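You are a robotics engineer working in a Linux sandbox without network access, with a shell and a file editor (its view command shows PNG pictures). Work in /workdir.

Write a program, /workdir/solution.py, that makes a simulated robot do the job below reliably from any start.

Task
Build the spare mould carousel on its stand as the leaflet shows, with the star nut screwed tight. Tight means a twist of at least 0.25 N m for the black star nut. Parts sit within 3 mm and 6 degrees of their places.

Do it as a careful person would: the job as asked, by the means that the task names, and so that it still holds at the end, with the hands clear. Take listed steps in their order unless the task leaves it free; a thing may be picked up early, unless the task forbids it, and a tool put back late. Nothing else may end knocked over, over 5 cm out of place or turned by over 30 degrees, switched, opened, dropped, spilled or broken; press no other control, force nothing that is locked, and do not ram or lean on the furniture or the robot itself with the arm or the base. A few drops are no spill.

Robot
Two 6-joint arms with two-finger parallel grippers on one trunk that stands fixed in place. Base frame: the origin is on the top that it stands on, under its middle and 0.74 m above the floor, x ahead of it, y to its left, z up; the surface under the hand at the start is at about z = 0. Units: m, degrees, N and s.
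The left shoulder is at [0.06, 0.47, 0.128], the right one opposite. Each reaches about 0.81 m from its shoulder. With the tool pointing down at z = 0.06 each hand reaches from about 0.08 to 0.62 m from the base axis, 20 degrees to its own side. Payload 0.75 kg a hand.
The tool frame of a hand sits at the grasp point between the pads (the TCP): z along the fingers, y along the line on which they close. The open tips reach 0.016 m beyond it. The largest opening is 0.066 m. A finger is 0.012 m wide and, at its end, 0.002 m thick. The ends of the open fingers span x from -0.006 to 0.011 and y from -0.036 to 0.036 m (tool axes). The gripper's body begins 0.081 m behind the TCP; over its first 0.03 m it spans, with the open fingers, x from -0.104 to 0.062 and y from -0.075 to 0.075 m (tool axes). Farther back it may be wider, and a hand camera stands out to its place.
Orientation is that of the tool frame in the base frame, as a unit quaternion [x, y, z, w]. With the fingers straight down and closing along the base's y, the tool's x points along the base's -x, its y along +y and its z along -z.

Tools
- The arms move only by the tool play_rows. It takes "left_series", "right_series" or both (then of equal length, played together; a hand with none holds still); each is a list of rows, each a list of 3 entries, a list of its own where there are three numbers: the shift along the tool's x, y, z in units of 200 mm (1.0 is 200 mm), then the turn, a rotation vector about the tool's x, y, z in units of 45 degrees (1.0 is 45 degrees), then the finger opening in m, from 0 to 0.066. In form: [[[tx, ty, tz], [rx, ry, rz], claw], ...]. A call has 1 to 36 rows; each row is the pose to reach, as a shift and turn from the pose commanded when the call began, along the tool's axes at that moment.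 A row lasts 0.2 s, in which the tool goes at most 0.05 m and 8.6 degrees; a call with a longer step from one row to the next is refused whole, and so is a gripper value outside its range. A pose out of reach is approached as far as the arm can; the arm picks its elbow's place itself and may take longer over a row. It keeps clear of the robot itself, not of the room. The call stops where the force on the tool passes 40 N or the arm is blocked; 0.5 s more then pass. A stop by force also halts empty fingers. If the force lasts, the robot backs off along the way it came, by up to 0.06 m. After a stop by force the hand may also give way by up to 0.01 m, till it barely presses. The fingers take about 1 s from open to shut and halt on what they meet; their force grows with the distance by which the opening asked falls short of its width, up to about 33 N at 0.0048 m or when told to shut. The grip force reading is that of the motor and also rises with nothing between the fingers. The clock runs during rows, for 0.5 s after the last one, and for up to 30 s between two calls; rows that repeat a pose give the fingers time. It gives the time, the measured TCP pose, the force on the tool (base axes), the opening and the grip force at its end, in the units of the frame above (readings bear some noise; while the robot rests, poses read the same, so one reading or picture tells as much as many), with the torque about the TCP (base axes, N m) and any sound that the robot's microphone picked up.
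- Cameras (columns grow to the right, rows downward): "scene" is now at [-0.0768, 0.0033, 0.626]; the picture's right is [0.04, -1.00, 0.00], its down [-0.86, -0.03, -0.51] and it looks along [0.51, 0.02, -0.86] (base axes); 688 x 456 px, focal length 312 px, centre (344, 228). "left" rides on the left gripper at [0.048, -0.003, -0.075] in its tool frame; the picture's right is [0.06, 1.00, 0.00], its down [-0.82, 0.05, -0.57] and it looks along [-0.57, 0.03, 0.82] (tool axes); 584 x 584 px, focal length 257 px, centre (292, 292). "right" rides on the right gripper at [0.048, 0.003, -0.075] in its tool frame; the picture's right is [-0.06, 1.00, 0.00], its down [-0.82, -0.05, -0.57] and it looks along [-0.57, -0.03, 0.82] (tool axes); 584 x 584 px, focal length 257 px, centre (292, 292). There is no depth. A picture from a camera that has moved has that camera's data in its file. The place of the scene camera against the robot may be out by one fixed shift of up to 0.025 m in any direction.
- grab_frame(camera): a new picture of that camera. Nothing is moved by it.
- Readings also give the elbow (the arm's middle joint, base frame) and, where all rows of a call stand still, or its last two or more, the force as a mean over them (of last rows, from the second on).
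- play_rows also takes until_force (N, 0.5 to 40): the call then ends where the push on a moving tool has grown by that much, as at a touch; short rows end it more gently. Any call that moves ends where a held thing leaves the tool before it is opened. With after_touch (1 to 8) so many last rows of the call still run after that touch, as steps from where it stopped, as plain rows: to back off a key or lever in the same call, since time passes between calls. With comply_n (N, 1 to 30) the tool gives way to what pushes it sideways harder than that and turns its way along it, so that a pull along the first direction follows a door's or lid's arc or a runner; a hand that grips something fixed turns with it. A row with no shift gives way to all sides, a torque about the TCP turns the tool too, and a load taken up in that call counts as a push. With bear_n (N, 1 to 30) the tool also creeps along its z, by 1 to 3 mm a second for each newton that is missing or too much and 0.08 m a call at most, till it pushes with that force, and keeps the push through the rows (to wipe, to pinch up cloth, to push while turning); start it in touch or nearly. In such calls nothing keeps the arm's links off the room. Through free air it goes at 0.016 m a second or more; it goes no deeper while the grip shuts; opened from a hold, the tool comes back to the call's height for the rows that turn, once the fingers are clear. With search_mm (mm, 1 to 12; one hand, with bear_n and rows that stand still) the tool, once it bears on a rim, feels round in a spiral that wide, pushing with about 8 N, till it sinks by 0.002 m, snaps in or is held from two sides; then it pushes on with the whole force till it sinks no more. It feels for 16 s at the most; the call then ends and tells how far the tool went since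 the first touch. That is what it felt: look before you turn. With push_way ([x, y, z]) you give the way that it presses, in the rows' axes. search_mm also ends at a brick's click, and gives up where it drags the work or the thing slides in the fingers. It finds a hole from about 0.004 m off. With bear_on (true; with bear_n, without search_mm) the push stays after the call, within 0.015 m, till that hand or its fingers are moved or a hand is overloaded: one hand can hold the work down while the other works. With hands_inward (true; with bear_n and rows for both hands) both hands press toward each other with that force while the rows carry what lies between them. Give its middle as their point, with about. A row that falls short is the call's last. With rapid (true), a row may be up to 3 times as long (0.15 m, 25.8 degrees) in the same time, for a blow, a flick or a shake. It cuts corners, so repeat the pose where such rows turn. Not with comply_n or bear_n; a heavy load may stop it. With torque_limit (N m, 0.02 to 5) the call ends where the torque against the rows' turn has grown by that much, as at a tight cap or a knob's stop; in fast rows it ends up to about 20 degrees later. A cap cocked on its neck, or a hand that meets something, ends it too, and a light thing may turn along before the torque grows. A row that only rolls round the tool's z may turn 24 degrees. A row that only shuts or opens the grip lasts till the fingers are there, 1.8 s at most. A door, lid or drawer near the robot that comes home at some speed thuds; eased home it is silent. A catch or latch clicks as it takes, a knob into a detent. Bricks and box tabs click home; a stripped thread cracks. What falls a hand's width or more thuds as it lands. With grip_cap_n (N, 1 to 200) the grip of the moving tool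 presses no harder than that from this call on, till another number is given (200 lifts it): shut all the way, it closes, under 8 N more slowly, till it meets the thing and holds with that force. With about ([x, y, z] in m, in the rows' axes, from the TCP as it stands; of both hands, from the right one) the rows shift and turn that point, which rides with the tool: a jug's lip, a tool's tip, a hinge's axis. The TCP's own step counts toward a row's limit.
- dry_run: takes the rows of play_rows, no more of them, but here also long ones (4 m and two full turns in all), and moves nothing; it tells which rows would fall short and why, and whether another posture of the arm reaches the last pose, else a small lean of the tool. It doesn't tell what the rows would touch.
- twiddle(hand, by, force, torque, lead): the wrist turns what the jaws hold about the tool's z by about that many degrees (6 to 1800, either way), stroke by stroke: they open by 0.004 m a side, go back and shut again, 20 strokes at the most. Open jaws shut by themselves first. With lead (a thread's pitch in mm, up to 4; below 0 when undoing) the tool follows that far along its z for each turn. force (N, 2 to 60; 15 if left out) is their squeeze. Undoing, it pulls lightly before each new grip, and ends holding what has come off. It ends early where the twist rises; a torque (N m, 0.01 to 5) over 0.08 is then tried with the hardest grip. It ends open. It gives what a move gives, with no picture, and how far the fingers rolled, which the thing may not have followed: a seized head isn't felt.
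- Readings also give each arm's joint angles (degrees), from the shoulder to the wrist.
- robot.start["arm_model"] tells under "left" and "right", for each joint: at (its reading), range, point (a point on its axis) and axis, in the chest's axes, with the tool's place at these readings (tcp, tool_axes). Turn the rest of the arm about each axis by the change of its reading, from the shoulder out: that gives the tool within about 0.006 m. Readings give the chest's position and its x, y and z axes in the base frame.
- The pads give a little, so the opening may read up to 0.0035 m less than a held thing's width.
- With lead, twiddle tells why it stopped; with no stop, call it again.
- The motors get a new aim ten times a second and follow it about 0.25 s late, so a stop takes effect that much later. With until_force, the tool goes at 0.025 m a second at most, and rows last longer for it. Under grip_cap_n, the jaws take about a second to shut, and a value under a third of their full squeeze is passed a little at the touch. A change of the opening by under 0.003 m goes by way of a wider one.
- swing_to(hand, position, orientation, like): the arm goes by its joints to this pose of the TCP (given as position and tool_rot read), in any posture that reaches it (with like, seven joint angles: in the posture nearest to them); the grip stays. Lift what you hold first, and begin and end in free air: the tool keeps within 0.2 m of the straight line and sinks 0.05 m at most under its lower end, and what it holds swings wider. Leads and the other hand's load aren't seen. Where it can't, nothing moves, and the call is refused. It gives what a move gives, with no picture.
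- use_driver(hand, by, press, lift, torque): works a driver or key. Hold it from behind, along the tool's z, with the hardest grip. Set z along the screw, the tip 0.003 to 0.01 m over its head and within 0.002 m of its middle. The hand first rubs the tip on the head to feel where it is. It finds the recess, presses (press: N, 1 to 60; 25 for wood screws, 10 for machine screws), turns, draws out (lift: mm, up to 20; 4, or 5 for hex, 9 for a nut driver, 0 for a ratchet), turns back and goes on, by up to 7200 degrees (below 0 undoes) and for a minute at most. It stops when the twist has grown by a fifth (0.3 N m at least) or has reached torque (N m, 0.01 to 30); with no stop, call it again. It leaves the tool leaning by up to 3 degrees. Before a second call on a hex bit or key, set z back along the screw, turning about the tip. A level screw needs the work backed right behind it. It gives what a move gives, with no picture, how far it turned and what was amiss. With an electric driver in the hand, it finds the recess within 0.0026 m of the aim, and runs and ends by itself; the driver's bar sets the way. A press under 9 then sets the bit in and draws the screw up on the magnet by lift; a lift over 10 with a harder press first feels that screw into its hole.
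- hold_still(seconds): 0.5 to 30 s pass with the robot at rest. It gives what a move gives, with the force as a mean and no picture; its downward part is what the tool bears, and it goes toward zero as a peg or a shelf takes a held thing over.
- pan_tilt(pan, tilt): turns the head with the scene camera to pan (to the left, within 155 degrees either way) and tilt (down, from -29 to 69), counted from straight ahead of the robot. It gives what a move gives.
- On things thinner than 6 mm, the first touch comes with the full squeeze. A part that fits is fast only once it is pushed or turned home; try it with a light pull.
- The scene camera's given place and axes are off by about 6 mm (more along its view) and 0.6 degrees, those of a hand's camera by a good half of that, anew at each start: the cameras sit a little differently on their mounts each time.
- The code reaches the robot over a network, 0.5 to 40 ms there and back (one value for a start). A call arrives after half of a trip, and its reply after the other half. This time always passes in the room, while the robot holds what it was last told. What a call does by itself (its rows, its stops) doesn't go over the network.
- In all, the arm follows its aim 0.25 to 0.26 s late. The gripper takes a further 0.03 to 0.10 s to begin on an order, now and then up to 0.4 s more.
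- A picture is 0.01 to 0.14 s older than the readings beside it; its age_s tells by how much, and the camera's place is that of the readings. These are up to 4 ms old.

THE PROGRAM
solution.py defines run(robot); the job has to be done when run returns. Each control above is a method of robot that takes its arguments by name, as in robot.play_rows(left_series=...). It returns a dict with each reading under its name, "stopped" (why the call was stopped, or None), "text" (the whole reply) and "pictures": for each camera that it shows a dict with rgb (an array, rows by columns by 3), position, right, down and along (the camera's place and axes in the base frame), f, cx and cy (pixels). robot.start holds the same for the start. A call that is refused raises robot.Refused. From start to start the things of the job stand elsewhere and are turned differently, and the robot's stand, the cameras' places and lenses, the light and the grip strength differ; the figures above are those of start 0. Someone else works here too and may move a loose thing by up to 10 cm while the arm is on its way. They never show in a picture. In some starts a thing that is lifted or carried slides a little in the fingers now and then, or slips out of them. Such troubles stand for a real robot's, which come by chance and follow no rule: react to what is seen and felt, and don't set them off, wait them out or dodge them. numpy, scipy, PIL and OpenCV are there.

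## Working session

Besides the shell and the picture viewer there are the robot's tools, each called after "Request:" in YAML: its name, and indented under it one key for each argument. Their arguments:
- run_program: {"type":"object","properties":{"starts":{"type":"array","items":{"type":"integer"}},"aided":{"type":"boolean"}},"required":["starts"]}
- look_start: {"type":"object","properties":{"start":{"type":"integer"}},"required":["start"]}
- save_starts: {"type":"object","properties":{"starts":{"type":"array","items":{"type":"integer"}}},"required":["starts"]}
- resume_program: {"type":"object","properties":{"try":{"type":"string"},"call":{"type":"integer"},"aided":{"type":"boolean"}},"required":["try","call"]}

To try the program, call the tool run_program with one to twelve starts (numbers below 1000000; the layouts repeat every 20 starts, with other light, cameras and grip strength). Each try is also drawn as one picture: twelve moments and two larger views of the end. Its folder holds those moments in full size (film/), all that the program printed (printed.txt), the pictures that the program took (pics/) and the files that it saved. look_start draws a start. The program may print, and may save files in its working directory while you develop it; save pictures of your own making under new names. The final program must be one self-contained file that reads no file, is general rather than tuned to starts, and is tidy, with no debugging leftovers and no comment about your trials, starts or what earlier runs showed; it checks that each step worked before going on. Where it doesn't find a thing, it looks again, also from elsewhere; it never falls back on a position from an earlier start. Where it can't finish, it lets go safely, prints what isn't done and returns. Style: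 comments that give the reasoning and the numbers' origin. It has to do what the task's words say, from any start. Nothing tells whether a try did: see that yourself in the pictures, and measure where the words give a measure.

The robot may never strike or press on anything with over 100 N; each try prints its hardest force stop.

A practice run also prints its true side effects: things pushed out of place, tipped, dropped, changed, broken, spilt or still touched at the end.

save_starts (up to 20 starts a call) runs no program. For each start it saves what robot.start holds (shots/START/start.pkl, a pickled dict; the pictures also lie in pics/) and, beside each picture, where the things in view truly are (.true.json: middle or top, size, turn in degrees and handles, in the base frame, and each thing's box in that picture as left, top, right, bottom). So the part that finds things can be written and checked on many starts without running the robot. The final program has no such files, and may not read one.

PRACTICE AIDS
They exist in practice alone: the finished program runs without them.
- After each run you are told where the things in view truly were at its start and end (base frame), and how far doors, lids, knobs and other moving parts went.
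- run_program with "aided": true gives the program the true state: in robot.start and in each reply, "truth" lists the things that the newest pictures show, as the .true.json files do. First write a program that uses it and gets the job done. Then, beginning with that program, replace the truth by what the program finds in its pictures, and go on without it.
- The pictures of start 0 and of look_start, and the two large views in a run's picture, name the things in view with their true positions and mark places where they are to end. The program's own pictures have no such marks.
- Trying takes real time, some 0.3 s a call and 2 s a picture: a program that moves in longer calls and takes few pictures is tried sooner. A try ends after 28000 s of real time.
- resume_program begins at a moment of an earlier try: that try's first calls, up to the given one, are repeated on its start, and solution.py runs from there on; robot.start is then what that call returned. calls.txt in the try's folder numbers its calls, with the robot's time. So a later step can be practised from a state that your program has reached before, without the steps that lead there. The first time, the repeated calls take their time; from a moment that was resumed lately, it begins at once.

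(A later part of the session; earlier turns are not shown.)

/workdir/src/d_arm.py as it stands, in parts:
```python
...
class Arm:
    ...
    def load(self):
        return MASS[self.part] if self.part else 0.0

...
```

```bash
cd /workdir; sed -n 1,300p src/g_job.py
```

```text
# ---------------------------------------------------------------------------------------------------------------------
# The job
# ---------------------------------------------------------------------------------------------------------------------

ORDER = (RING, PLATE, CUP, EJECTOR, BELL, NUT)
# Poses of the left hand (x, y, z, yaw, pitch), mirrored for the right one. All are higher than anything on the bench.
PARKED = (0.27, 0.43, 0.3, 0, 0)  # out of the scene camera's sight of the parts and out of the other arm's way
LOOKOUTS = ((0.33, 0.14, 0.23, -50, 10), (0.45, 0.3, 0.22, 0, 0), (0.3, 0.34, 0.22, 20, -10), (0.16, 0.17, 0.22, -100, 0))


def stance(arm, x, y, z, yaw, pitch):
    return shift(x, -arm.side * y, z) @ pointing(-arm.side * yaw, pitch)


def seats_on(shape, T, base):
    """The seats of a shape on what carries it: the plate for the cups, a cup for an ejector, else the stand."""
    if shape is CUP:  # its spigot is 7 mm long, as the plate is thick
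        return [Seat(T @ shift(x * MM, y * MM), 0.02, [7 * MM], base=base) for x, y in CUP_SEATS]
    if shape is EJECTOR:
        # The fingers do not fit into the cup, so it slides down the last 38 mm, led by 13 mm of its stem in the hole.
        return [Seat(T @ shift(z=(17 - 51) * MM), 0.089, [51 * MM], 38 * MM, base)]
    # Heights (mm) over the bench: of the seat, and of the part's foot where it meets the post's shoulder (118), the
    # pin (73), the cups' rims (107) or the thread (142). The bell's bore begins 38 mm over its foot.
    z, *gates = {RING: (50.2, 118), PLATE: (60.2, 118, 73), BELL: (72.7, 107, 118 - 38), NUT: (122.3, 142)}[shape]
    return [Seat(T @ shift(z=z * MM), STAND.height + (8 - z) * MM, [(g - z) * MM for g in gates], base=base)]


class Plan:
    def __init__(self, cost, thing=None, arm=None, grip=None, tool=None, play=None, seats=None):
        self.cost, self.thing, self.arm, self.grip, self.tool, self.play, self.seats = cost, thing, arm, grip, tool, play, seats


class Job:
    def __init__(self, robot):
        self.robot = robot
        self.arms = [Arm(robot, 'left'), Arm(robot, 'right')]
        self.world = World(self.arms)
        self.out = None    # the arm that is over the bench
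        self.failed = []   # the tool's poses of grasps that came to nothing
        self.missing = 0   # how many things the last search left unfound
        self.tight = False
        self.mats = {}     # the mat's colour in each camera
        for name, picture in robot.start['pictures'].items():
            view = View(picture)
            self.mats[name] = view.bench
            for arm in self.arms:
                if arm.name == name:
                    arm.bracket, _ = find_mount(view, arm)

    def say(self, *words):
        pass

    def noted(self, view, seen):
        pass

    def checkpoint(self, tag=''):
        pass

    # -- looking

    def picture(self, arm=None):
        name = arm.name if arm else 'scene'
        view = View(self.robot.grab_frame(camera=name)['pictures'][name], self.mats[name])
        if arm:
            view.hold(arm)
        return view

    def look(self, arm=None, wanted=None):
        """Take a picture, measure what the hand holds, and update the map. Returns the sightings of the map's things."""
        view = self.picture(arm)
        if arm and arm.part:
            self.measure_held(view, arm)
        seen = self.world.observe(view, wanted)
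        if arm:
            arm.fix = view.tool @ inverse(arm.forward(arm.true(arm.read, arm.load)))
        self.world.carve(view)
        self.noted(view, seen)
        view.fade()
        return seen

    def measure_held(self, view, arm):
        """The jaws fix a part across; it may still have slid along the pads or swung about them."""
        pads = view.tool @ pose(at=PAD - 0.006 * UP)
        part = inverse(pads) @ view.tool @ arm.in_hand
        others = self.world.solids()
        best = fit(view, arm.part, pads @ part, others, slack=(1.5, 2, 2, 1.5 * MM, MM, 1.5 * MM), about=pads)
        first = best and best.edges
        for swing, slide in ((5, 0.005), (45, 0.014)):
            if best and best.edges > 0.82:
                break
            shifts = lattice(span(slide, 0.001 + slide / 14), [0], span(slide, 0.001 + slide / 14)) @ pads[:3, :3].T
            slid = best_fit(view, arm.part, pads @ turn('y', span(swing, 5)) @ part, shifts, others,
                            slack=(2, 4, 4, 3 * MM, MM, 3 * MM), about=pads, reaches=(8, 5, 3, 2, 2))
            if slid and slid.edges > (best.edges + 0.06 if best else 0):  # a slide has to be borne out clearly
                best = slid
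        self.say('held', first, best and (round(best.edges, 2), round(best.colours, 2), step_of(inverse(arm.in_hand) @ inverse(view.tool) @ best.T) * K))
        arm.measured = best is not None and best.edges > 0.55  # in the fingers' shadow, colours tell little
        if arm.measured:
            arm.in_hand = inverse(view.tool) @ best.T
            view.held = [(arm.part, best.T)]

    def survey(self):
        """Map the bench and calibrate: first from the head, then from each hand."""
        for arm in self.arms:
            arm.follow(np.linspace(arm.read, arm.joints_for(stance(arm, *PARKED)), 30)[1:])
        self.robot.pan_tilt(pan=0, tilt=60)
        views = [self.picture()]
        self.noted(views[0], self.world.observe(views[0]))
        for arm in self.arms:
            for k, lookout in enumerate(LOOKOUTS):
                arm.follow(np.linspace(arm.read, arm.joints_for(stance(arm, *lookout)), 30)[1:])
                views.append(self.picture(arm))
                if k < 2 and self.world.things:
                    self.world.align(views[-1])
                self.noted(views[-1], self.world.observe(views[-1]))
            arm.follow(np.linspace(arm.read, arm.joints_for(stance(arm, *PARKED)), 30)[1:])
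        for view in views:
            self.world.carve(view)
            view.fade()

    def overlook(self, point, height, pitch=-15, yaws=np.arange(0, 360, 20), away=0.0):
        """Look at a point from this height, and from this far away on the level, with whichever arm does it best."""
        tools = pose(at=point * [1, 1, 0] + height * UP) @ turn('z', yaws) @ shift(-away) @ pointing(0, pitch)
        tools = tools @ inverse(pose(at=self.arms[0].mount[:3, 3]))
        cramped = np.where(self.planner().room(tools, OPEN) < 1, np.inf, 0)
        costs = np.array([arm.strain(arm.backward(tools)) + cramped + 0.3 * (arm is not self.out) for arm in self.arms])
        if np.isfinite(costs.min()):
            k, j = np.unravel_index(costs.argmin(), costs.shape)
            self.arms[k].claw = OPEN
            self.travel(self.arms[k], tools[j])
            self.look(self.arms[k])

    def lost(self):
        return sum(max(0, count - len(self.world.all(shape))) for shape, count in World.KIT.items())

    def search(self):
        """Look for what is not on the map: where the hand is, from the head, then from all over the bench."""
        self.say('SEARCH', [(s.name, len(self.world.all(s))) for s, n in World.KIT.items() if len(self.world.all(s)) < n])
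        if self.out:
            self.overlook(self.out.tool[:3, 3], 0.28)
        if self.lost():
            self.park()
            self.look()
        for point in lattice([0.15, 0.33, 0.5], [0, -0.2, 0.2, -0.4, 0.4], [0]):
            if self.lost():
                self.overlook(point, 0.28)
        self.missing = self.lost()

    # -- moving

    def planner(self, *without):
        return Planner(self.world, self.world.solids(without))

    def park(self):
        if self.out:
            self.travel(self.out, stance(self.out, *PARKED))
            self.out = None

    def travel(self, arm, goal):
        if self.out is not arm:
            self.park()
        self.out = arm
        arm.fix = pose()
        arm.follow(self.planner().way(arm, goal))

    def settle(self, arm, goal, point, tolerance=0.8 * MM):
        """Bring the tool to a pose till this point of it is there. Each move ends about 0.7 mm off, at random."""
        for _ in range(6):
            miss = (carry(arm.tool, point[None]) - carry(goal, point[None]))[0]
            if length(miss * [1, 1, 0.5]) < tolerance and length(step_of(inverse(goal) @ arm.tool)[:3]) < np.radians(1):
                break
            arm.follow(arm.line(arm.tool, goal), speed=0.06)
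            tolerance *= 1.1

    # -- what is where

    def best(self, shape):
        return max(self.world.all(shape), key=lambda t: sum(s.merit / s.range for s in t.sightings), default=None)

    def seats(self, shape):
        """The places of the parts of this shape in the carousel, as far as it stands."""
        bases = self.seated(PLATE) if shape is CUP else self.seated(CUP) if shape is EJECTOR else [self.best(STAND)]
        return [seat for base in bases for seat in seats_on(shape, base.T, base)]

    @staticmethod
    def sits(thing, seat):
        """Whether a part is at a seat. Once it is down, the fit holds it closer than the cameras can measure; one that
        has caught on a rim is higher by 5 mm or leans by 8 degrees at least."""
        off = inverse(seat.T) @ thing.T
        x, y, z = (off @ shift(z=thing.shape.height))[:3, 3] - UP * thing.shape.height
        turned = thing.shape is PLATE and abs(wrap(heading(off[:3, 0]), 72)) > 3
        return np.hypot(x, y) < 4 * MM and -6 * MM < z < 3 * MM and angle(off[:3, 2], UP) < 5 and not turned

    def seated(self, shape):
        seats = self.seats(shape)
        return [t for t in self.world.all(shape) if any(self.sits(t, s) for s in seats)]

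    def vacant(self, shape):
        return [s for s in self.seats(shape) if not any(self.sits(t, s) for t in self.world.all(shape))]

    def loose(self, shape):
        seated = self.seated(shape)
        return [t for t in self.world.all(shape) if t not in seated]

    # -- plans

    def place_costs(self, arm, shape, seats, grip, planner):
        """For each side from which a part may be gripped, the least cost of setting it on one of the seats."""
        count = len(planner.turns(shape))
        if grip.width < 0.01 and seats[0].base or shape is NUT and seats[0].base and grip.tilt:
            return np.full(count, np.inf)
        costs = planner.places(arm, shape, seats, grip.pose, grip.width, turn('z', np.arange(0, 360, 6 if shape is PLATE else 15)))[1].min(0)
        if shape is PLATE and seats[0].base:  # only five of its turns fit the pin
            return np.tile(costs.reshape(5, -1).min(0), 5)
        return np.full(count, costs.min())

    def picks(self, arm, thing, grip, play):
        """The best pose of the tool for each side, and its cost; what has failed before is tried last."""
        rest = thing.T if thing.shape.period else level(thing.T)
        tools, costs = (a[0] for a in self.planner(thing).picks(arm, thing.shape, rest[None], grip, play))
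        for tool in self.failed:
            gap = step_of(inverse(tool) @ tools)
            costs += 3 * ((length(gap[:, 3:]) < 0.02) & (length(gap[:, :3]) < 0.6))
        return tools, costs + 1.5 * (play < PLAYS[0])

    def plan(self, things, seats):
        """The best way to take one of these things to one of these seats."""
        shape, best = things[0].shape, Plan(np.inf)
        for arm in self.arms:
            for grip in GRIPS[shape]:
                onward = self.place_costs(arm, shape, seats, grip, self.planner(*things[:len(things) == 1]))
                if not np.isfinite(onward).any():
                    continue
                for thing in things:
                    for play in PLAYS:
                        tools, costs = self.picks(arm, thing, grip, play)
                        costs = costs + onward + 0.3 * (arm is not self.out) + 2 * (len(thing.sightings) < 2)
                        if costs.min() < best.cost:
                            best = Plan(costs.min(), thing, arm, grip, tools[costs.argmin()], play, seats)
        return best

    def stops(self, shape, near, without=()):
        """Seats on open places of the bench, away from the carousel, in each way that the part may be laid."""
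        points = lattice(np.arange(0.08, 0.56, 0.02), np.arange(-0.4, 0.41, 0.02), [0.02])
        points = points[length((points - self.best(STAND).middle)[:, :2]) > 0.19]
        room = self.planner(*without).distance(points, 0.1) - shape.reach
        merit = np.where(room > 0.012, np.minimum(room, 0.05) - 0.03 * length(points - near), -np.inf)
        rests = np.vstack([shape.rests[0][::3 if shape is EJECTOR else 99]]
                          + [r[::3] for r in shape.rests[1:] if shape is not EJECTOR and len(r) > 1])
        stops = []
        for _ in range(10):
            if np.isfinite(merit.max()):
                spot = points[merit.argmax()]
                stops += [Seat(pose(at=(spot - carry(r, shape.middle[None])[0]) * [1, 1, 0]) @ r, 0.03, drop=0.5 * MM) for r in rests]
                merit[length(points - spot) < 0.09] = -np.inf
        if not stops:
            raise Trouble(f'there is no room for the {shape.name}')
        return stops

    def plan_move(self, thing, seats, future=()):
        """The best way to lay a part down elsewhere or otherwise, so that it can be taken to its seat from there."""
        shape = thing.shape
        stops = self.stops(shape, thing.middle, [thing])
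        poses = np.array([s.T for s in stops])
        now, later = self.planner(thing), Planner(self.world, self.world.solids([thing]) + list(future))
        onward = 12 + 10 * (poses[:, 2, 2] < 0.9)  # if it cannot go on from there, upright is nearer to it than lying
        best = Plan(np.inf)
        for arm in self.arms:
            for grip in GRIPS[shape]:
                final = self.place_costs(arm, shape, seats, grip, later).min()
                if np.isfinite(final):
                    onward = np.minimum(onward, final + later.picks(arm, shape, poses, grip)[1].min(1))
        for arm in self.arms:
            for grip in GRIPS[shape]:
                for play in PLAYS:
                    tools, costs = self.picks(arm, thing, grip, play)
                    if costs.min() + onward.min() < best.cost:
                        total = costs.min() + onward + now.places(arm, shape, stops, grip.pose, grip.width)[1].min(1)
                        total += length(poses[:, :3, 3] - thing.middle)
                        if total.min() < best.cost:
                            best = Plan(total.min(), thing, arm, grip, tools[costs.argmin()], play, [stops[total.argmin()]])
        return best

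    # -- handling

    def rested(self, thing, T):
        """An ejector that touches only the bench lies as its shape dictates, more exactly than a picture can tell."""
        rest, head = EJECTOR.rests[0][0], EJECTOR.mark[2]
        axis = turn('z', heading(T[:3, 2]))[:3, :3] @ rest[:3, 2]
        if angle(axis, T[:3, 2]) > 7 or self.planner(thing).distance(carry(T, EJECTOR.hull), 0.01).min() < 2 * MM:
            return T
        rot = aligned(T, axis)[:3, :3]
        return pose(rot, np.r_[carry(T, head[None])[0, :2], carry(rest, head[None])[0, 2]] - rot @ head)

    def pick(self, plan):
        arm, shape, grip = plan.arm, plan.thing.shape, plan.grip
        claw, before = min(OPEN, grip.width + 2 * plan.play), plan.thing.T
        arm.claw = claw
```

```bash
cd /workdir; sed -n 300,540p src/g_job.py; cat build.py; cat dev/dbg.py; cat dev/x2.py; cat dev/ed.py
```

```text
        arm.claw = claw
        self.travel(arm, plan.tool @ shift(z=-HOVER))
        seen = self.look(arm, plan.thing)
        # The map may have a new entry for it, if it has been moved.
        middle = carry(before, shape.middle[None])[0]
        thing = min((t for t in seen if t.shape is shape), key=lambda t: length(t.middle - middle), default=None)
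        if thing is None or length(thing.middle - middle) > 0.015 or angle(thing.T[:3, 2], before[:3, 2]) > 20:
            raise Trouble(f'the {shape.name} is not where it was')
        now = pose(aligned(before, thing.T[:3, 2])[:3, :3], thing.T[:3, 3])
        if shape is EJECTOR:
            now = self.rested(thing, now)
        if shape.period:
            now = now @ turn('z', wrap(heading((inverse(now) @ thing.T)[:3, 0]), shape.period))
        in_part = inverse(before) @ plan.tool
        tool = now @ in_part
        room = self.planner(thing).room(tool @ shift(z=-np.array([0, HOVER / 3])), claw).min()
        self.say('pick', shape.name, 'moved', (tool[:3, 3] - plan.tool[:3, 3]) * 1e3, 'room', room)
        if room < -0.1:
            raise Trouble(f'there is no room at the {shape.name}')
        self.settle(arm, tool @ shift(z=-0.8 * HOVER), PAD, 1.5 * MM)
        arm.follow(arm.line(arm.tool, tool), speed=0.06)
        self.settle(arm, tool, PAD, 1.2 * MM)
        self.say('at', (carry(arm.tool, PAD[None]) - carry(tool, PAD[None]))[0] * 1e3)
        arm.grip(0)
        self.say('grip', arm.opening)
        if abs(arm.opening - grip.width) > 5 * MM:
            arm.grip(claw)
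            arm.follow(arm.line(arm.tool, tool @ shift(z=-HOVER)), speed=0.06, learn=False)
            self.look(arm, thing)
            raise Trouble(f'the fingers did not close on the {shape.name}')
        self.world.things.remove(thing)
        arm.part, arm.width, arm.in_hand = shape, arm.opening, inverse(arm.tool) @ now
        arm.in_hand[1, 3] -= carry(arm.in_hand, (in_part @ pose(at=PAD))[None, :3, 3] * UP)[0, 1]  # the jaws centre it
        arm.follow(arm.line(arm.tool, shift(z=0.04) @ arm.tool), speed=0.08, learn=False)

    def aim(self, arm, seats):
        """The seat that the arm can best go to as it holds the part now, and the part's turn on it."""
        shape = arm.part
        turns = turn('z', np.arange(0, 360, 72 if shape is PLATE and seats[0].base else 7.5))
        tools, costs = self.planner().places(arm, shape, seats, inverse(arm.in_hand), arm.width, turns)
        costs += np.nan_to_num(length(arm.backward(tools) - arm.read)) / 400
        if not np.isfinite(costs.min()):
            raise Trouble(f'the {shape.name} cannot be set as it is held')
        k, j = np.unravel_index(costs.argmin(), costs.shape)
        return seats[k], turns[j]

    def place(self, arm, seats):
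        """Carry the held part to one of the seats, put it in and let go."""
        shape = arm.part
        for _ in range(3):
            seat, spin = self.aim(arm, seats)
            held = arm.in_hand
            self.travel(arm, shift(z=seat.entry) @ seat.T @ spin @ inverse(held))
            self.look(arm)
            slid = step_of(inverse(held) @ arm.in_hand)
            if length(slid[3:]) < 5 * MM and length(slid[:3]) < np.radians(8):
                break
        if seat.base and not arm.measured:
            raise Trouble(f'the {shape.name} does not show clearly in the fingers')

        def goal():
            """The seat as the map has it now."""
            fresh = seats_on(shape, seat.base.T, seat.base) if seat.base else [seat]
            return min(fresh, key=lambda s: length(s.T[:3, 3] - seat.T[:3, 3])).T @ spin

        def tool(height, aside=pose()):
            return shift(z=height) @ goal() @ aside @ inverse(arm.in_hand)

        def sinks(height, aside=pose()):
            """Go down, and tell how far over the seat the part has got."""
            arm.follow(arm.line(arm.tool, tool(height, aside)), speed=0.04, learn=False)
            off = (arm.tool @ arm.in_hand)[:3, 3] - goal()[:3, 3]
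            self.say('sinks', height * 1e3, off * 1e3)
            return off[2]

        self.settle(arm, tool(seat.entry), arm.in_hand[:3, 3], 2 * MM)
        if shape is NUT and seat.base:
            self.settle(arm, tool(seat.gates[0] + 3 * MM), arm.in_hand[:3, 3])
            self.checkpoint('mouth')
            return self.screw(arm, goal())
        # The arm gives 1 mm for each newton, so going 8 mm past a rim presses gently, and the lag tells a catch.
        height = seat.entry
        for k, gate in enumerate(seat.gates):
            asides = turn('z', [1.5, -1.5, 3, -3]) if shape is PLATE and k else pose(at=circle((1.3 + 2.2 * (shape is EJECTOR)) * MM, 5))
            asides = [pose(), pose(), *asides]
            for attempt, aside in enumerate(asides):
                if attempt:
                    self.settle(arm, tool(gate + 3 * MM if k else seat.entry), arm.in_hand[:3, 3], 3 * MM)
                    self.look(arm)
                if attempt or not k:
                    self.settle(arm, tool(gate + 3 * MM, aside), arm.in_hand[:3, 3], (0.8 + 2 * k) * MM)
                height = sinks(max(gate - 9 * MM, seat.drop - MM), aside)
                if height < max(gate - 5.5 * MM, seat.drop + 3 * MM):
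                    break
            else:
                arm.follow(arm.line(arm.tool, tool(seat.entry)), speed=0.06, learn=False)
                raise Trouble(f'the {shape.name} does not go in')
        if height > seat.drop + 2 * MM:
            sinks(seat.drop - MM)
        self.release(arm, goal(), FITTED if seat.base else FLAT if seat.T[2, 2] > 0.9 else PROPPED, max(0.05, seat.entry - seat.drop))

    def release(self, arm, T, slack, rise):
        thing = self.world.add(arm.part, T, slack)
        arm.part = None
        arm.grip(min(OPEN, arm.width + 8 * MM))
        arm.follow(arm.line(arm.tool, shift(z=rise) @ arm.tool), speed=0.08)
        seen = self.look(arm)
        self.say('placed', thing in seen, step_of(inverse(T) @ thing.T) * K)

    def screw(self, arm, goal):
        def report():
            self.say('nut', ((arm.tool @ held)[:3, 3] - goal[:3, 3]) * 1e3, arm.opening)
        held = arm.in_hand
        arm.command = None
        arm.rows([[[0, 0, 0], [0, 0, 0], 0]] * 8, bear_n=5)
        report()
        arm.part = None
        for by in (360, 720, 1800, 1800, 1800):
            reply = arm.note(self.robot.twiddle(hand=arm.name, by=by, force=15, torque=0.5, lead=1.5))
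            report()
            self.picture(arm)
            if reply['stopped']:
                break
        arm.claw = OPEN
        arm.withdraw(0.05 * UP)
        thing = self.world.add(NUT, goal, FITTED)
        self.tight = True
        self.look(arm)

    def carry_out(self, plan):
        self.say('PLAN', plan.thing.shape.name, plan.thing.middle, plan.arm.name, 'tilt', plan.grip.tilt, 'cost', plan.cost, 'final' if plan.seats[0].base else plan.seats[0].T[:3, 3])
        self.failed.append(plan.tool)
        self.pick(plan)
        self.place(plan.arm, plan.seats)
        self.failed.pop()

    def future(self):
        """The plate and the cups as they will stand."""
        plate = self.seats(PLATE)[0].T
        return [(PLATE, plate)] + [(CUP, s.T) for s in seats_on(CUP, plate, None)]

    def future_seats(self, shape):
        plate, *cups = (T for _, T in self.future())
        bases = [plate @ shift(z=CUP.height)] if shape is CUP else cups if shape is EJECTOR else [self.best(STAND).T]
        return [seat for T in bases for seat in seats_on(shape, T, self.best(STAND))]

    def in_the_way(self):
        """The loose parts that could not be taken once the plate and the cups stand over them."""
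        found, axis = [], self.best(STAND).middle
        for thing in [t for shape in ORDER[2:] for t in self.world.all(shape)]:
            gap = length((carry(thing.T, thing.shape.hull) - axis)[:, :2]).min() - PLATE.radius
            if gap < 0.1:
                later = Planner(self.world, self.world.solids([thing]) + self.future())
                rest = thing.T if thing.shape.period else level(thing.T)
                cost = min(later.picks(arm, thing.shape, rest[None], grip)[1].min() for arm in self.arms for grip in GRIPS[thing.shape])
                if gap < 0.005 or cost > 3.5:
                    found.append(thing)
        return found

    def advance(self, shape):
        """One pick and one place towards seating the parts of this shape."""
        if shape in (RING, PLATE):
            for thing in self.in_the_way():
                plan = self.plan_move(thing, self.future_seats(thing.shape), self.future())
                if plan.thing:
                    return self.carry_out(plan)
        things, seats = self.loose(shape), self.vacant(shape)
        if not things:
            self.missing = 0
            raise Trouble(f'no {shape.name} is in sight')
        plan = self.plan(things, seats)
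        if plan.cost > 7:
            plan = min([plan] + [self.plan_move(t, seats) for t in things], key=lambda p: p.cost + 3 * (p is not plan))
        if not plan.thing:
            raise Trouble(f'there is no way to take a {shape.name}')
        self.carry_out(plan)

    def inspect(self, things):
        """Look down on parts that were let go where the hand's camera could not see them."""
        self.overlook(self.best(STAND).middle, 0.28)
        for thing in things:
            if not thing.sightings and thing in self.world.things:
                self.overlook(thing.middle, 0.26)
            if not thing.sightings and thing in self.world.things:
                self.world.things.remove(thing)

    def step(self):
        """Do the next thing that is to be done. False if there is none."""
        self.checkpoint()
        arm = self.out
        if arm and arm.part:
            self.place(arm, self.stops(arm.part, arm.tool[:3, 3]))
            return True
        if self.lost() > self.missing:
            self.search()
        self.missing = min(self.missing, self.lost())
        for shape in ORDER:
            if self.vacant(shape):
                self.advance(shape)
                return True
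            unseen = [t for t in self.seated(shape) if not t.sightings]
            if unseen:
                self.inspect(unseen)
                return True
        return False

    def recover(self):
        """After a stop the hand may be in touch with something, and its command is unknown."""
        arm = self.out
        if arm and arm.command is None:
            if not arm.part:
                arm.claw = min(OPEN, arm.opening + 8 * MM)
            arm.withdraw(0.04 * UP)

    def build(self):
        self.survey()
        self.work()

    def work(self):
        troubles = 0
        while troubles < 6:
            try:
                self.recover()
                if not self.step():
                    break
            except (Trouble, self.robot.Refused) as trouble:
                self.say('TROUBLE', trouble)
                troubles += 1
        self.recover()
        self.park()


def run(robot):
    Job(robot).build()
import glob,sys
files=sorted(glob.glob('/workdir/src/[a-x]_*.py'))
text=''.join(open(f).read() for f in files)
for extra in sys.argv[1:]:
    if extra.endswith('.pkl'): text+='\nRESUME=%r\n'%('/workdir/runs/'+extra)
    else: text+='\n\n'+open('/workdir/dev/'+extra).read()
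open('/workdir/solution.py','w').write(text)
compile(text,'solution.py','exec')
print(len(text.splitlines()),'lines')
import pickle,time,traceback,sys,gzip
K=np.r_[[57.3]*3,[1e3]*3]
np.set_printoptions(precision=2,suppress=True,linewidth=220,legacy='1.25')
class Spy:
    def __init__(s,robot): s._r=robot; s.start=robot.start; s.Refused=robot.Refused; s.n=0; s.truth=None; s.t=0; s.calls=[]
    def __getattr__(s,name):
        f=getattr(s._r,name)
        def g(**k):
            s.n+=1
            try: r=f(**k)
            except s.Refused as e: say('   REFUSED',name,str(e)[:300]); raise
            s.truth=r.get('truth') or s.truth; s.t=r.get('time_s',s.t)
            s.calls.append((name,k,{a:b for a,b in r.items() if a!='pictures'}))
            rest=' / '.join(l for l in r['text'].split('\n') if l.strip() and not l.startswith(('left_','right_','chest','head','time_s')))
            if name not in('play_rows','grab_frame','swing_to','hold_still','pan_tilt') or r.get('stopped') or 'sound' in r.get('text','') or 'microphone' in rest or any(o in k for o in('bear_n','torque_limit')):
                say('   >>',name,{a:b for a,b in k.items() if 'series' not in a},r.get('stopped'),'|',rest[:600])
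            return r
        return g
LOG=open('log.txt','w'); SPY=[None]
def say(*w): print('%3d'%SPY[0].n,*[('%.4g'%x if isinstance(x,(float,np.floating)) else x) for x in w],file=LOG,flush=True)
def _say(self,*w): say(*w)
Job.say=_say
def _noted(self,view,seen):
    im=view.rgb[:,:,::-1].copy(); w=self.world
    for sh,T,col,ot in [(t.shape,t.T,(255,0,255) if t in seen else (0,0,255),w.screens(view,t.shape,t.middle,[t])) for t in w.things]+[(s,T,(255,255,0),()) for s,T in view.held]:
        if carry(inverse(view.T)@T,sh.middle[None])[0,2]<.02: continue
        for u in view.outline(sh,T,ot,pitch=5)[1]: cv2.circle(im,tuple((u*16).astype(int).tolist()),10,col,-1,cv2.LINE_AA,4)
    cv2.imwrite('o%03d.jpg'%SPY[0].n,im,[1,90])
    pickle.dump(dict(T=view.T,f=view.f,bench=view.bench,tool=view.tool,opening=view.opening,held=[(s.name,T) for s,T in view.held],things=[(t.shape.name,t.T,t in seen) for t in w.things],truth=SPY[0].truth,name=view.arm.name if view.arm else 'scene',mount=view.arm.mount if view.arm else None),open('v%03d.pkl'%SPY[0].n,'wb'))
    say('  look',view.arm.name if view.arm else 'scene','step',view.step*K,' '.join('%s%d/%.0f'%(t.shape.name.split()[-1][:2],s.edges*10,s.miss) for t,s in seen.items() if s.range<.3),'| map',len(w.things))
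Job.noted=_noted
def _names(): return {id(v):k for k,v in globals().items() if isinstance(v,(Shape,Bar)) or (isinstance(v,type) and v.__module__==Job.__module__)}
def save(job,tag=''):
    names=_names(); c=job.world.clutter
    class P(pickle.Pickler):
        def persistent_id(s,o):
            if o is job.robot: return '@robot'
            if o is c.points: return '@points'
            if o is c.field and o is not None: return '@none'
            return names.get(id(o))
    with gzip.open('s%03d%s.pkl'%(SPY[0].n,tag),'wb',1) as f: P(f).dump(job)
def load(path,robot):
    class U(pickle.Unpickler):
        def persistent_load(s,k): return robot if k=='@robot' else Clutter().points if k=='@points' else None if k=='@none' else globals()[k]
    return U(gzip.open(path,'rb')).load()
def _checkpoint(self,tag=''): save(self,tag)
Job.checkpoint=_checkpoint
RESUME=None; EXPERIMENT=None
def run(robot):
    SPY[0]=spy=Spy(robot); t=time.process_time()
    if RESUME: job=load(RESUME,spy); spy.n=int(RESUME.split('/')[-1][1:4])
    else: job=Job(spy)
    try:
        if EXPERIMENT: EXPERIMENT(job)
        elif RESUME: job.work()
        else: job.build()
    except Exception: say(traceback.format_exc()); print('EXC',traceback.format_exc()[-200:])
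    for a in job.arms: say(a.errors[:12],a.bias,a.friction)
    say('cpu',time.process_time()-t,'time',spy.t)
    pickle.dump(spy.calls,open('calls.pkl','wb'))
def EXPERIMENT(job):
    arm=job.out; R=job.robot; seat=job.seats(NUT)[0]; held=arm.in_hand; n=arm.name
    def rep(tag,r):
        arm.note(r); say(tag,'nut',((arm.tool@held)[:3,3]-seat.T[:3,3])*1e3,'j6 %.1f'%arm.read[5],'F',r[n+'_wrist_force'],'M',r[n+'_torque'],'w',arm.opening,[(t['centre'][2],t['yaw']) for t in r.get('truth',[]) if 'nut' in t['name']],'t',r['time_s'])
    def roll(deg,step,claw,**o):
        c=int(np.ceil(abs(deg)/step)); return R.play_rows(**{n+'_series':[[[0,0,0],[0,0,deg*(k+1)/c/45],claw] for k in range(c)]},**o)
    def grip(claw,dz=0): return R.play_rows(**{n+'_series':[[[0,0,dz/.2],[0,0,0],claw]]*2})
    rep('down',arm.follow(arm.line(arm.tool,shift(z=-.018)@arm.tool),speed=.03,learn=False))
    deg=120
    for k in range(12):
        r=roll(deg,15,0,torque_limit=.2); rep('stroke',r)
        if r['stopped']: break
        rep('open',grip(.058,.0015*deg/360)); deg=300
        r=roll(-deg,22,.058); rep('shut',grip(0))
    rep('still',R.hold_still(seconds=1))
    if arm.read[5]*arm.side>100:
        rep('open',grip(.058)); r=roll(-120,22,.058); rep('shut',grip(0))
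    for k in range(14):
        r=roll(2,2,0); rep('step',r)
        if abs(r[n+'_torque'][2])>.7: break
    rep('still',R.hold_still(seconds=1))
    rep('open',grip(.06)); arm.part=None; arm.claw=.06; arm.withdraw(.05*UP); job.world.add(NUT,seat.T,FITTED); job.look(arm)
def sub(p,*pairs):
    p='/workdir/src/'+p; s=open(p).read()
    for a,b in pairs:
        assert a in s,(p,a)
        s=s.replace(a,b)
    open(p,'w').write(s)
def between(p,a,b,new):
    p='/workdir/src/'+p; s=open(p).read(); i=s.index(a); j=s.index(b,i) if b else len(s)
    open(p,'w').write(s[:i]+new+s[j:])
```

```bash
cd /workdir; ls runs; cat runs/014*/log.txt | cut -c1-260 | tail -80
```

```text
002_start1
003_start0
004_start0
005_start0
006_start0
007_start0
007_start1
008_start0
009_start0
009_start1
009_start11
009_start12
009_start14
009_start7
010_start0
011_start0
012_start20
012_start21
012_start22
013_start20
014_start20
385 down nut [ 0.28 -1.51 11.38] j6 -13.5 F [2.6, -4.7, 5.7] M [0.27, 0.07, -0.05] w 0.0453 [(0.142, -68.0)] t 961.2
386    >> play_rows {'torque_limit': 0.2} None | left joints allow a turn about the tool's z of: [40.0, -300.0]
386 stroke nut [-1.13 -0.45 10.88] j6 -132.9 F [-7.0, 9.0, -2.3] M [-0.51, -0.02, 0.03] w 0.0453 [(0.142, 173.0)] t 963.3
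387 open nut [-0.04 -0.41 10.78] j6 -133.1 F [-3.6, 4.4, -0.2] M [0.18, 0.23, -0.01] w 0.0585 [(0.141, 172.0)] t 964.5
389 shut nut [ 0.27 -1.37 10.59] j6 166.5 F [0.3, -2.2, 2.2] M [0.21, -0.04, -0.05] w 0.0449 [(0.141, 173.0)] t 969.1
390    >> play_rows {'torque_limit': 0.2} None | left joints allow a turn about the tool's z of: [40.0, -300.0]
390 stroke nut [ 0.91 -0.6   9.18] j6 -132.8 F [-5.1, 7.1, -0.3] M [0.2, 0.21, 0.05] w 0.0449 [(0.14, -128.0)] t 973.7
391 open nut [ 1.   -0.74  9.19] j6 -133.4 F [-5.6, 8.2, -1.5] M [0.06, -0.01, 0.0] w 0.0588 [(0.14, -128.0)] t 974.6
393 shut nut [ 0.67 -1.96  8.19] j6 166.8 F [-0.2, 1.0, 0.4] M [-0.1, -0.12, 0.04] w 0.0445 [(0.14, -127.0)] t 979.6
394    >> play_rows {'torque_limit': 0.2} None | left joints allow a turn about the tool's z of: [40.0, -300.0]
394 stroke nut [ 1.5  -0.73  7.39] j6 -132.7 F [-3.3, 4.5, 0.2] M [0.3, 0.24, 0.04] w 0.0445 [(0.139, -66.0)] t 984.2
395 open nut [ 1.5  -0.83  7.38] j6 -133.0 F [-0.4, 0.2, 1.1] M [0.15, -0.01, 0.04] w 0.0586 [(0.139, -66.0)] t 985.1
397 shut nut [ 0.36 -1.9   7.08] j6 166.6 F [-0.6, 0.6, -0.6] M [0.0, -0.04, 0.0] w 0.0453 [(0.139, -65.0)] t 990.1
398    >> play_rows {'torque_limit': 0.2} None | left joints allow a turn about the tool's z of: [40.0, -300.0]
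398 stroke nut [ 1.06 -0.58  6.28] j6 -132.9 F [-0.7, 2.3, -0.4] M [0.25, 0.23, 0.08] w 0.0453 [(0.138, -4.0)] t 994.6
399 open nut [ 1.16 -0.58  6.18] j6 -133.4 F [-0.8, -0.1, 1.6] M [0.08, -0.02, 0.0] w 0.0586 [(0.138, -4.0)] t 995.6
401 shut nut [ 0.42 -1.67  5.88] j6 166.6 F [-3.9, 7.7, 0.8] M [-0.22, -0.2, -0.02] w 0.0448 [(0.138, -4.0)] t 1000
402    >> play_rows {'torque_limit': 0.2} None | left joints allow a turn about the tool's z of: [40.0, -300.0]
402 stroke nut [ 0.66 -0.43  4.58] j6 -132.8 F [-0.2, 0.2, 0.9] M [0.3, 0.17, 0.04] w 0.045 [(0.137, 57.0)] t 1005
403 open nut [ 1.75 -0.39  4.68] j6 -133.1 F [-0.9, 0.2, 1.0] M [0.19, 0.23, -0.01] w 0.058 [(0.137, 56.0)] t 1006
405 shut nut [ 0.65 -1.78  3.98] j6 166.6 F [0.3, -0.3, 0.2] M [0.02, -0.06, -0.03] w 0.0449 [(0.137, 57.0)] t 1011
406    >> play_rows {'torque_limit': 0.2} None | left joints allow a turn about the tool's z of: [40.0, -300.0]
406 stroke nut [ 1.25 -0.76  3.38] j6 -132.8 F [-2.5, 5.0, 0.3] M [0.16, 0.31, 0.03] w 0.0449 [(0.135, 117.0)] t 1015
407 open nut [ 1.8  -0.32  3.28] j6 -133.1 F [-0.2, 0.5, 0.2] M [0.09, 0.21, -0.02] w 0.059 [(0.135, 117.0)] t 1016
409 shut nut [ 0.55 -1.97  2.88] j6 166.6 F [-0.5, -0.8, 0.2] M [0.09, -0.11, -0.04] w 0.045 [(0.135, 117.0)] t 1021
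410    >> play_rows {'torque_limit': 0.2} None | left joints allow a turn about the tool's z of: [40.0, -300.0]
410 stroke nut [ 1.55 -0.65  2.18] j6 -132.8 F [-1.0, -1.2, -0.4] M [0.28, 0.27, 0.05] w 0.045 [(0.134, 179.0)] t 1026
411 open nut [ 1.45 -0.55  2.18] j6 -133.3 F [-1.8, 2.4, -1.0] M [-0.09, -0.15, 0.03] w 0.0579 [(0.134, 179.0)] t 1027
413 shut nut [ 0.08 -1.22  1.97] j6 166.6 F [1.3, -1.4, 2.3] M [0.0, 0.35, 0.0] w 0.0452 [(0.134, 179.0)] t 1031
414    >> play_rows {'torque_limit': 0.2} stopped in row 20 (left hand): the torque grew by the amount asked; the commanded pose is now the measured one | left joints allow a turn about the tool's z of: [70.0, -270.0] / stopped in row 20 (left hand): the torqu
414 stroke nut [ 0.24 -0.15  0.97] j6 -104.1 F [-1.8, 3.1, 0.2] M [-0.33, -0.27, -0.25] w 0.0452 [(0.133, -92.0)] t 1036
415 still nut [ 0.24 -0.15  0.97] j6 -103.7 F [-1.4, 2.0, -0.1] M [-0.28, -0.19, -0.23] w 0.0452 [(0.133, -91.0)] t 1037
416 open nut [0.13 0.05 1.07] j6 -102.4 F [-2.1, 3.1, -1.2] M [-0.25, -0.15, -0.04] w 0.0584 [(0.133, -91.0)] t 1038
418 shut nut [-0.68 -0.1   1.35] j6 17.4 F [-4.3, 6.3, -0.5] M [-0.5, 0.09, 0.04] w 0.0448 [(0.133, -91.0)] t 1042
419 step nut [-0.68 -0.1   1.25] j6 17.4 F [0.3, -0.9, 2.4] M [-0.01, 0.28, 0.26] w 0.0448 [(0.133, -91.0)] t 1043
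420 step nut [-0.64 -0.11  1.25] j6 16.1 F [-0.3, -1.7, 1.5] M [-0.14, 0.3, 0.35] w 0.0448 [(0.133, -93.0)] t 1043
421 step nut [-0.65 -0.1   1.25] j6 14.1 F [-0.4, -0.8, 1.2] M [-0.19, 0.3, 0.38] w 0.0448 [(0.133, -95.0)] t 1044
422 step nut [-0.65  0.    1.25] j6 12.5 F [-0.1, -0.7, 0.6] M [-0.14, 0.25, 0.36] w 0.0448 [(0.133, -96.0)] t 1045
423 step nut [-0.66  0.01  1.25] j6 10.4 F [-0.7, -0.1, 0.7] M [-0.17, 0.29, 0.42] w 0.0448 [(0.133, -98.0)] t 1046
424 step nut [-0.66  0.02  1.25] j6 8.6 F [-1.0, -0.8, 1.1] M [-0.13, 0.31, 0.48] w 0.0448 [(0.133, -100.0)] t 1046
425 step nut [-0.67  0.02  1.25] j6 6.8 F [-2.4, 2.0, 0.4] M [-0.3, 0.15, 0.43] w 0.0448 [(0.133, -102.0)] t 1047
426 step nut [-0.67  0.03  1.25] j6 4.8 F [-2.1, 2.2, 0.3] M [-0.3, 0.2, 0.48] w 0.0448 [(0.133, -104.0)] t 1048
427 step nut [-0.58  0.04  1.25] j6 3.0 F [-5.8, 8.2, 0.4] M [-0.38, 0.06, 0.54] w 0.0448 [(0.133, -105.0)] t 1049
428 step nut [-0.58  0.04  1.25] j6 1.2 F [-2.1, 1.4, 0.3] M [-0.2, 0.17, 0.55] w 0.0448 [(0.133, -107.0)] t 1049
429 step nut [-0.54  0.03  1.25] j6 -0.9 F [-5.8, 8.3, -0.7] M [-0.34, 0.1, 0.59] w 0.0448 [(0.133, -109.0)] t 1050
430 step nut [-0.55  0.13  1.25] j6 -2.7 F [-6.0, 8.4, -0.8] M [-0.32, 0.06, 0.6] w 0.0448 [(0.133, -111.0)] t 1051
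431 step nut [-0.61  0.12  1.25] j6 -4.4 F [-6.7, 8.2, 0.0] M [-0.33, 0.05, 0.61] w 0.0448 [(0.133, -113.0)] t 1052
432 step nut [-0.61  0.13  1.25] j6 -6.3 F [1.8, -4.8, 5.8] M [0.42, 0.15, 0.68] w 0.0448 [(0.133, -115.0)] t 1052
433 still nut [-0.55  0.15  1.24] j6 -6.7 F [2.5, -4.9, 5.8] M [0.33, 0.3, 0.55] w 0.0448 [(0.133, -115.0)] t 1054
434 open nut [-0.06  0.36  1.25] j6 -10.2 F [-0.4, 1.4, 0.2] M [0.02, 0.15, 0.01] w 0.0596 [(0.133, -115.0)] t 1055
436   look left step [ 0.   -0.01  0.01 -0.27 -0.17  0.11] mo9/1 mo9/1 mo9/1 mo9/1 mo9/2 ej10/1 ej10/1 ej9/2 ej9/3 be9/1 nu9/0 | map 16
436 [-0.15 -0.07  0.38 -0.31 -0.83  3.67  0.    0.02 -0.02 -0.19  0.16  0.  ] [ 0.11 -0.21  0.2  -0.09 -0.25  0.02] [0.1  0.61 0.45 0.11 0.21 0.09]
436 [-0.03 -0.1   0.17  0.79 -1.41  0.07  0.    0.01 -0.04 -0.04 -0.02  0.  ] [-0.01 -0.39  0.19 -0.15 -0.37  0.13] [0.15 0.7  0.3  0.1  0.15 0.08]
436 cpu 2.339 time 1057
```

```bash
cd /workdir; cat runs/013_start20/log.txt | grep -E 'PLAN|TROUBLE|SEARCH|placed|>>|cpu' | cut -c1-220; cat runs/013_start22/log.txt | grep -E 'PLAN|TROUBLE|SEARCH|placed|>>|cpu' | cut -c1-220
```

```text
320 PLAN ejector [ 0.4  -0.12  0.01] right tilt 77 cost 2.447 [ 0.14 -0.21  0.  ]
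336 placed True [-3.17 -0.93  0.49 -0.45  1.36 -1.39]
336 PLAN ejector [ 0.14 -0.18  0.01] right tilt 35 cost 2.984 final
352 placed True [-0.16  0.1   6.27  0.22  0.32 -0.12]
352 PLAN clamp bell [ 0.44 -0.17  0.02] right tilt 30 cost 3.284 final
373 placed True [ 0.03  0.   -0.63  0.03 -0.04  0.26]
373 PLAN star nut [0.36 0.3  0.01] left tilt 0 cost 1.483 final
385    >> play_rows {'bear_n': 5} None | left joints allow a turn about the tool's z of: [160.0, -180.0]
386    >> twiddle {'hand': 'left', 'by': 360, 'force': 15, 'torque': 0.5, 'lead': 1.5} the force on the tool changed by as much as was asked; the commanded pose is now the measured one | stopped: the force on the tool ch
390 PLAN star nut [0.32 0.05 0.14] left tilt 0 cost 3.027 final
398    >> play_rows {} stopped in row 8 (left hand): the held thing left the tool; the commanded pose is now the measured one | left joints allow a turn about the tool's z of: [150.0, -190.0] / stopped in row 8 (left han
398 TROUBLE the star nut has slipped out of the fingers
399 SEARCH [('star nut', 0)]
437 TROUBLE no star nut is in sight
437 SEARCH [('star nut', 0)]
479 TROUBLE no star nut is in sight
479 SEARCH [('star nut', 0)]
521 TROUBLE no star nut is in sight
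521 SEARCH [('star nut', 0)]
563 TROUBLE no star nut is in sight
563 SEARCH [('star nut', 0)]
605 TROUBLE no star nut is in sight
606 cpu 162.9 time 1702cat: runs/013_start22/log.txt: No such file or directory
```

```bash
cd /workdir; grep -nE 'PLAN|TROUBLE|SEARCH|placed|>>|cpu' runs/012_start22/log.txt | cut -c1-200; python3 -c "
import pickle
c=pickle.load(open('runs/014_start20/calls.pkl','rb'))
for n,k,r in c:
    if n=='grab_frame': print(r.keys()); print(r['text'][:600]); break
"; cat dev/lib.py dev/rl.py dev/mt.py | head -120; ls runs/012_start22 | head -30
```

```text
10: 26 PLAN cup mould [0.22 0.1  0.02] left tilt 0 cost 0.6354 [0.14 0.14 0.  ]
19: 39 placed True [-0.02 -0.03 -1.    0.27 -0.32  0.02]
20: 39 PLAN cup mould [0.43 0.05 0.02] right tilt 30 cost 1.264 [ 0.46 -0.22  0.  ]
29: 54 placed True [ 0.01 -0.01 -3.86 -0.04  0.29  0.05]
30: 54 PLAN thrust ring [0.6  0.33 0.  ] left tilt 25 cost 3.004 final
40: 72 placed True [-0.08  0.13  5.32  0.95 -0.48 -1.05]
41: 72 PLAN index plate [0.26 0.28 0.02] left tilt 0 cost 0.2623 final
52: 91 placed True [-0.17  0.01 -0.8   0.47 -0.18  0.02]
53: 91 PLAN cup mould [ 0.12 -0.01  0.02] left tilt 15 cost 0.2604 final
62:105 placed True [ 0.03 -0.05  0.08  0.15 -0.07  0.8 ]
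63:105 PLAN cup mould [0.14 0.14 0.02] left tilt 15 cost 0.293 final
72:119 placed True [ 0.26  0.05 -0.25 -0.12  1.06  0.55]
73:119 PLAN cup mould [ 0.07 -0.14  0.02] left tilt 15 cost 0.3992 final
82:135 placed True [ 0.07  0.05 -0.02 -0.21  0.13  0.6 ]
83:135 PLAN cup mould [ 0.46 -0.22  0.02] right tilt 15 cost 0.5289 final
92:152 placed True [-0.2   0.02  1.16  0.13 -0.27  0.23]
93:152 PLAN cup mould [ 0.44 -0.08  0.02] right tilt 30 cost 2.078 final
103:168 placed True [-0.03  0.15  1.22 -0.74 -0.07  0.38]
104:168 PLAN ejector [ 0.13 -0.32  0.01] right tilt 45 cost 1.01 final
114:185 placed True [ 0.34 -0.08 -0.09  1.25  0.42 -0.67]
115:185 PLAN ejector [ 0.39 -0.18  0.01] right tilt 65 cost 1.703 final
127:205 placed False [0. 0. 0. 0. 0. 0.]
128:205 PLAN ejector [ 0.54 -0.32  0.01] right tilt 65 cost 3.407 final
140:224 placed False [ 0.  0.  0. -0.  0.  0.]
141:224 PLAN ejector [0.33 0.46 0.03] left tilt 20 cost 3.471 final
143:228 TROUBLE the ejector is not where it was
144:228 PLAN ejector [ 0.6  -0.25  0.01] right tilt 65 cost 5.729 final
145:229 TROUBLE no free way
146:229 PLAN ejector [ 0.6  -0.25  0.01] right tilt 105 cost 4.729 [ 0.13 -0.22  0.  ]
155:244 placed False [0. 0. 0. 0. 0. 0.]
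156:244 PLAN ejector [ 0.16 -0.23  0.01] right tilt 55 cost 3.7 final
166:260 placed False [0. 0. 0. 0. 0. 0.]
167:260 PLAN ejector [ 0.37 -0.34  0.01] right tilt 77 cost 7.707 [ 0.13 -0.22  0.  ]
176:275 placed False [0. 0. 0. 0. 0. 0.]
177:275 SEARCH [('ejector', 4)]
179:277 PLAN ejector [ 0.16 -0.22  0.01] right tilt 45 cost 3.149 final
189:294 placed True [ 0.09 -0.11  2.29  0.25 -0.46 -0.33]
191:297 SEARCH [('ejector', 3)]
206:334 TROUBLE no ejector is in sight
207:334 SEARCH [('ejector', 3)]
223:376 TROUBLE there is no way to take a ejector
224:376 TROUBLE there is no way to take a ejector
225:376 TROUBLE there is no way to take a ejector
228:377 cpu 251.7 time 1053
dict_keys(['stopped', 'text', 'taken', 'truth'])
taken
import glob,pickle,json
exec(''.join(open(f).read() for f in sorted(glob.glob('/workdir/src/[a-x]_*.py'))))
from mt import mont
np.set_printoptions(precision=4,suppress=True,linewidth=200)
def draw(view,shape,T,size=300,pad=12,others=(),text=None):
    _,uv,_=view.outline(shape,T,others,pitch=3); H,W=view.rgb.shape[:2]
    if len(uv)==0: uv=view.project(T[None,:3,3])
    c=(uv.min(0)+uv.max(0))/2; r=int(max(np.ptp(uv,axis=0))/2+pad); lo=(c-r).astype(int); k=size/(2*r)
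    M=np.array([[k,0,-lo[0]*k+(k-1)/2],[0,k,-lo[1]*k+(k-1)/2]]); im=cv2.warpAffine(view.rgb[:,:,::-1],M,(size,size),flags=cv2.INTER_CUBIC)
    for u in uv: cv2.circle(im,tuple((((u-lo+.5)*k-.5)*16).astype(int).tolist()),10,(255,0,255),-1,cv2.LINE_AA,4)
    if H==584: im=np.ascontiguousarray(im[::-1,::-1])
    if text: cv2.putText(im,text,(3,14),0,.45,(0,255,255))
    return im
def overlay(view,items):
    im=view.rgb[:,:,::-1].copy()
    for shape,T in items:
        for u in view.outline(shape,T,pitch=3)[1]: cv2.circle(im,tuple((u*16).astype(int).tolist()),9,(255,0,255),-1,cv2.LINE_AA,4)
    return im
def classes(view):
    C={'bench':(0,120,0),'grey':(160,160,160),'cream':(150,255,255),'brass':(0,160,255),'wood':(30,70,130),'red':(0,0,255),'blue':(255,0,0),'black':(90,0,90)}
    im=np.zeros_like(view.rgb)
    for k,c in C.items(): im[view.colour[k]]=c
    return im
def start(i): return pickle.load(open(f'/workdir/shots/{i}/start.pkl','rb'))
def truth(i): return json.load(open(f'/workdir/shots/{i}/pics/000_scene.true.json'))['things']
def survey_log(i,run='009'):
    log=pickle.load(open(f'/workdir/runs/{run}_start{i}/log.pkl','rb'))
    class R: start=log[0][1]
    arms=[Arm(R,n) for n in('left','right')]
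    for a in arms: a.bracket=find_mount(View(R.start['pictures'][a.name]),a)[0]
    def views():
        for tag,r in log[1:]:
            if tag=='move':
                for a in arms: a.note(r)
                continue
            v=View(r['pictures'][tag],View(R.start['pictures'][tag]).bench); v.truth=r.get('truth')
            if tag!='scene': v.hold(arms[tag=='right'])
            yield v
    return arms,views()
def all_truth(i):
    import re
    T={}
    for c in('scene','left','right'):
        for t in json.load(open(f'/workdir/shots/{i%20}/pics/000_{c}.true.json'))['things']: T[tuple(t['centre'])]=t
    return list(T.values())
from lib import *
import os,re
SH={s.name:s for s in (STAND,RING,PLATE,CUP,EJECTOR,BELL,NUT,RACK)}
def frames(run):
    """call number -> picture file"""
    calls=pickle.load(open(f'/workdir/runs/{run}/calls.pkl','rb'))
    ns=[int(l.split()[0]) for l in open(f'/workdir/runs/{run}/calls.txt') if 'grab_frame' in l]
    fs=sorted((f for f in glob.glob(f'/workdir/runs/{run}/pics/*.png') if not os.path.basename(f).startswith('000')),key=lambda f:int(os.path.basename(f).split('_')[0]))
    return dict(zip(ns[-len(fs):],fs))
class FakeArm: pass
def load_view(run,n,fr=None):
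    fr=fr or frames(run); d=pickle.load(open(f'/workdir/runs/{run}/v{n:03d}.pkl','rb')); T=d['T']
    rgb=cv2.imread(fr[n])[:,:,::-1].copy(); H,W=rgb.shape[:2]
    v=View(dict(rgb=rgb,f=d['f'],cx=W/2,cy=H/2,right=T[:3,0],down=T[:3,1],along=T[:3,2],position=T[:3,3]),d['bench']); v.d=d
    if d['tool'] is not None:
        a=FakeArm(); a.read=np.zeros(6); a.load=0; a.opening=d['opening']; a.mount=d['mount']; a.part=None; a.name=d['name']
        a.true=lambda *x:0; a.forward=lambda q:d['tool']; v.hold(a)
    v.held=[(SH[s],T) for s,T in d['held']]; v.things=[(SH[s],T,k) for s,T,k in d['things']]
    return v
import cv2,numpy as np,sys,glob
def mont(files,out,cols=3,flip=True,crop=None,scale=1,label=True):
    ims=[]
    for f in files:
        im=cv2.imread(f) if isinstance(f,str) else f
        if flip and im.shape[0]==584: im=im[::-1,::-1]
        if crop: im=im[crop[1]:crop[3],crop[0]:crop[2]]
        im=np.ascontiguousarray(im)
        if scale!=1: im=cv2.resize(im,None,fx=scale,fy=scale,interpolation=cv2.INTER_CUBIC if scale>1 else cv2.INTER_AREA)
        if label and isinstance(f,str): cv2.putText(im,f.split('/')[-1][:-4],(5,18),0,0.55,(0,255,255),1)
        ims.append(im)
    H=max(i.shape[0] for i in ims);W=max(i.shape[1] for i in ims)
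    ims=[cv2.copyMakeBorder(i,0,H-i.shape[0],0,W-i.shape[1],0) for i in ims]
    while len(ims)%cols: ims.append(np.zeros_like(ims[0]))
    cv2.imwrite(out,np.vstack([np.hstack(ims[r:r+cols]) for r in range(0,len(ims),cols)]))
calls.pkl
calls.txt
film
film.png
log.txt
o006.jpg
o008.jpg
o010.jpg
o012.jpg
o015.jpg
o018.jpg
o020.jpg
o022.jpg
o025.jpg
o028.jpg
o035.jpg
o039.jpg
o042.jpg
o049.jpg
o054.jpg
o057.jpg
o063.jpg
o072.jpg
o074.jpg
o080.jpg
o091.jpg
o093.jpg
o100.jpg
o105.jpg
o107.jpg
```

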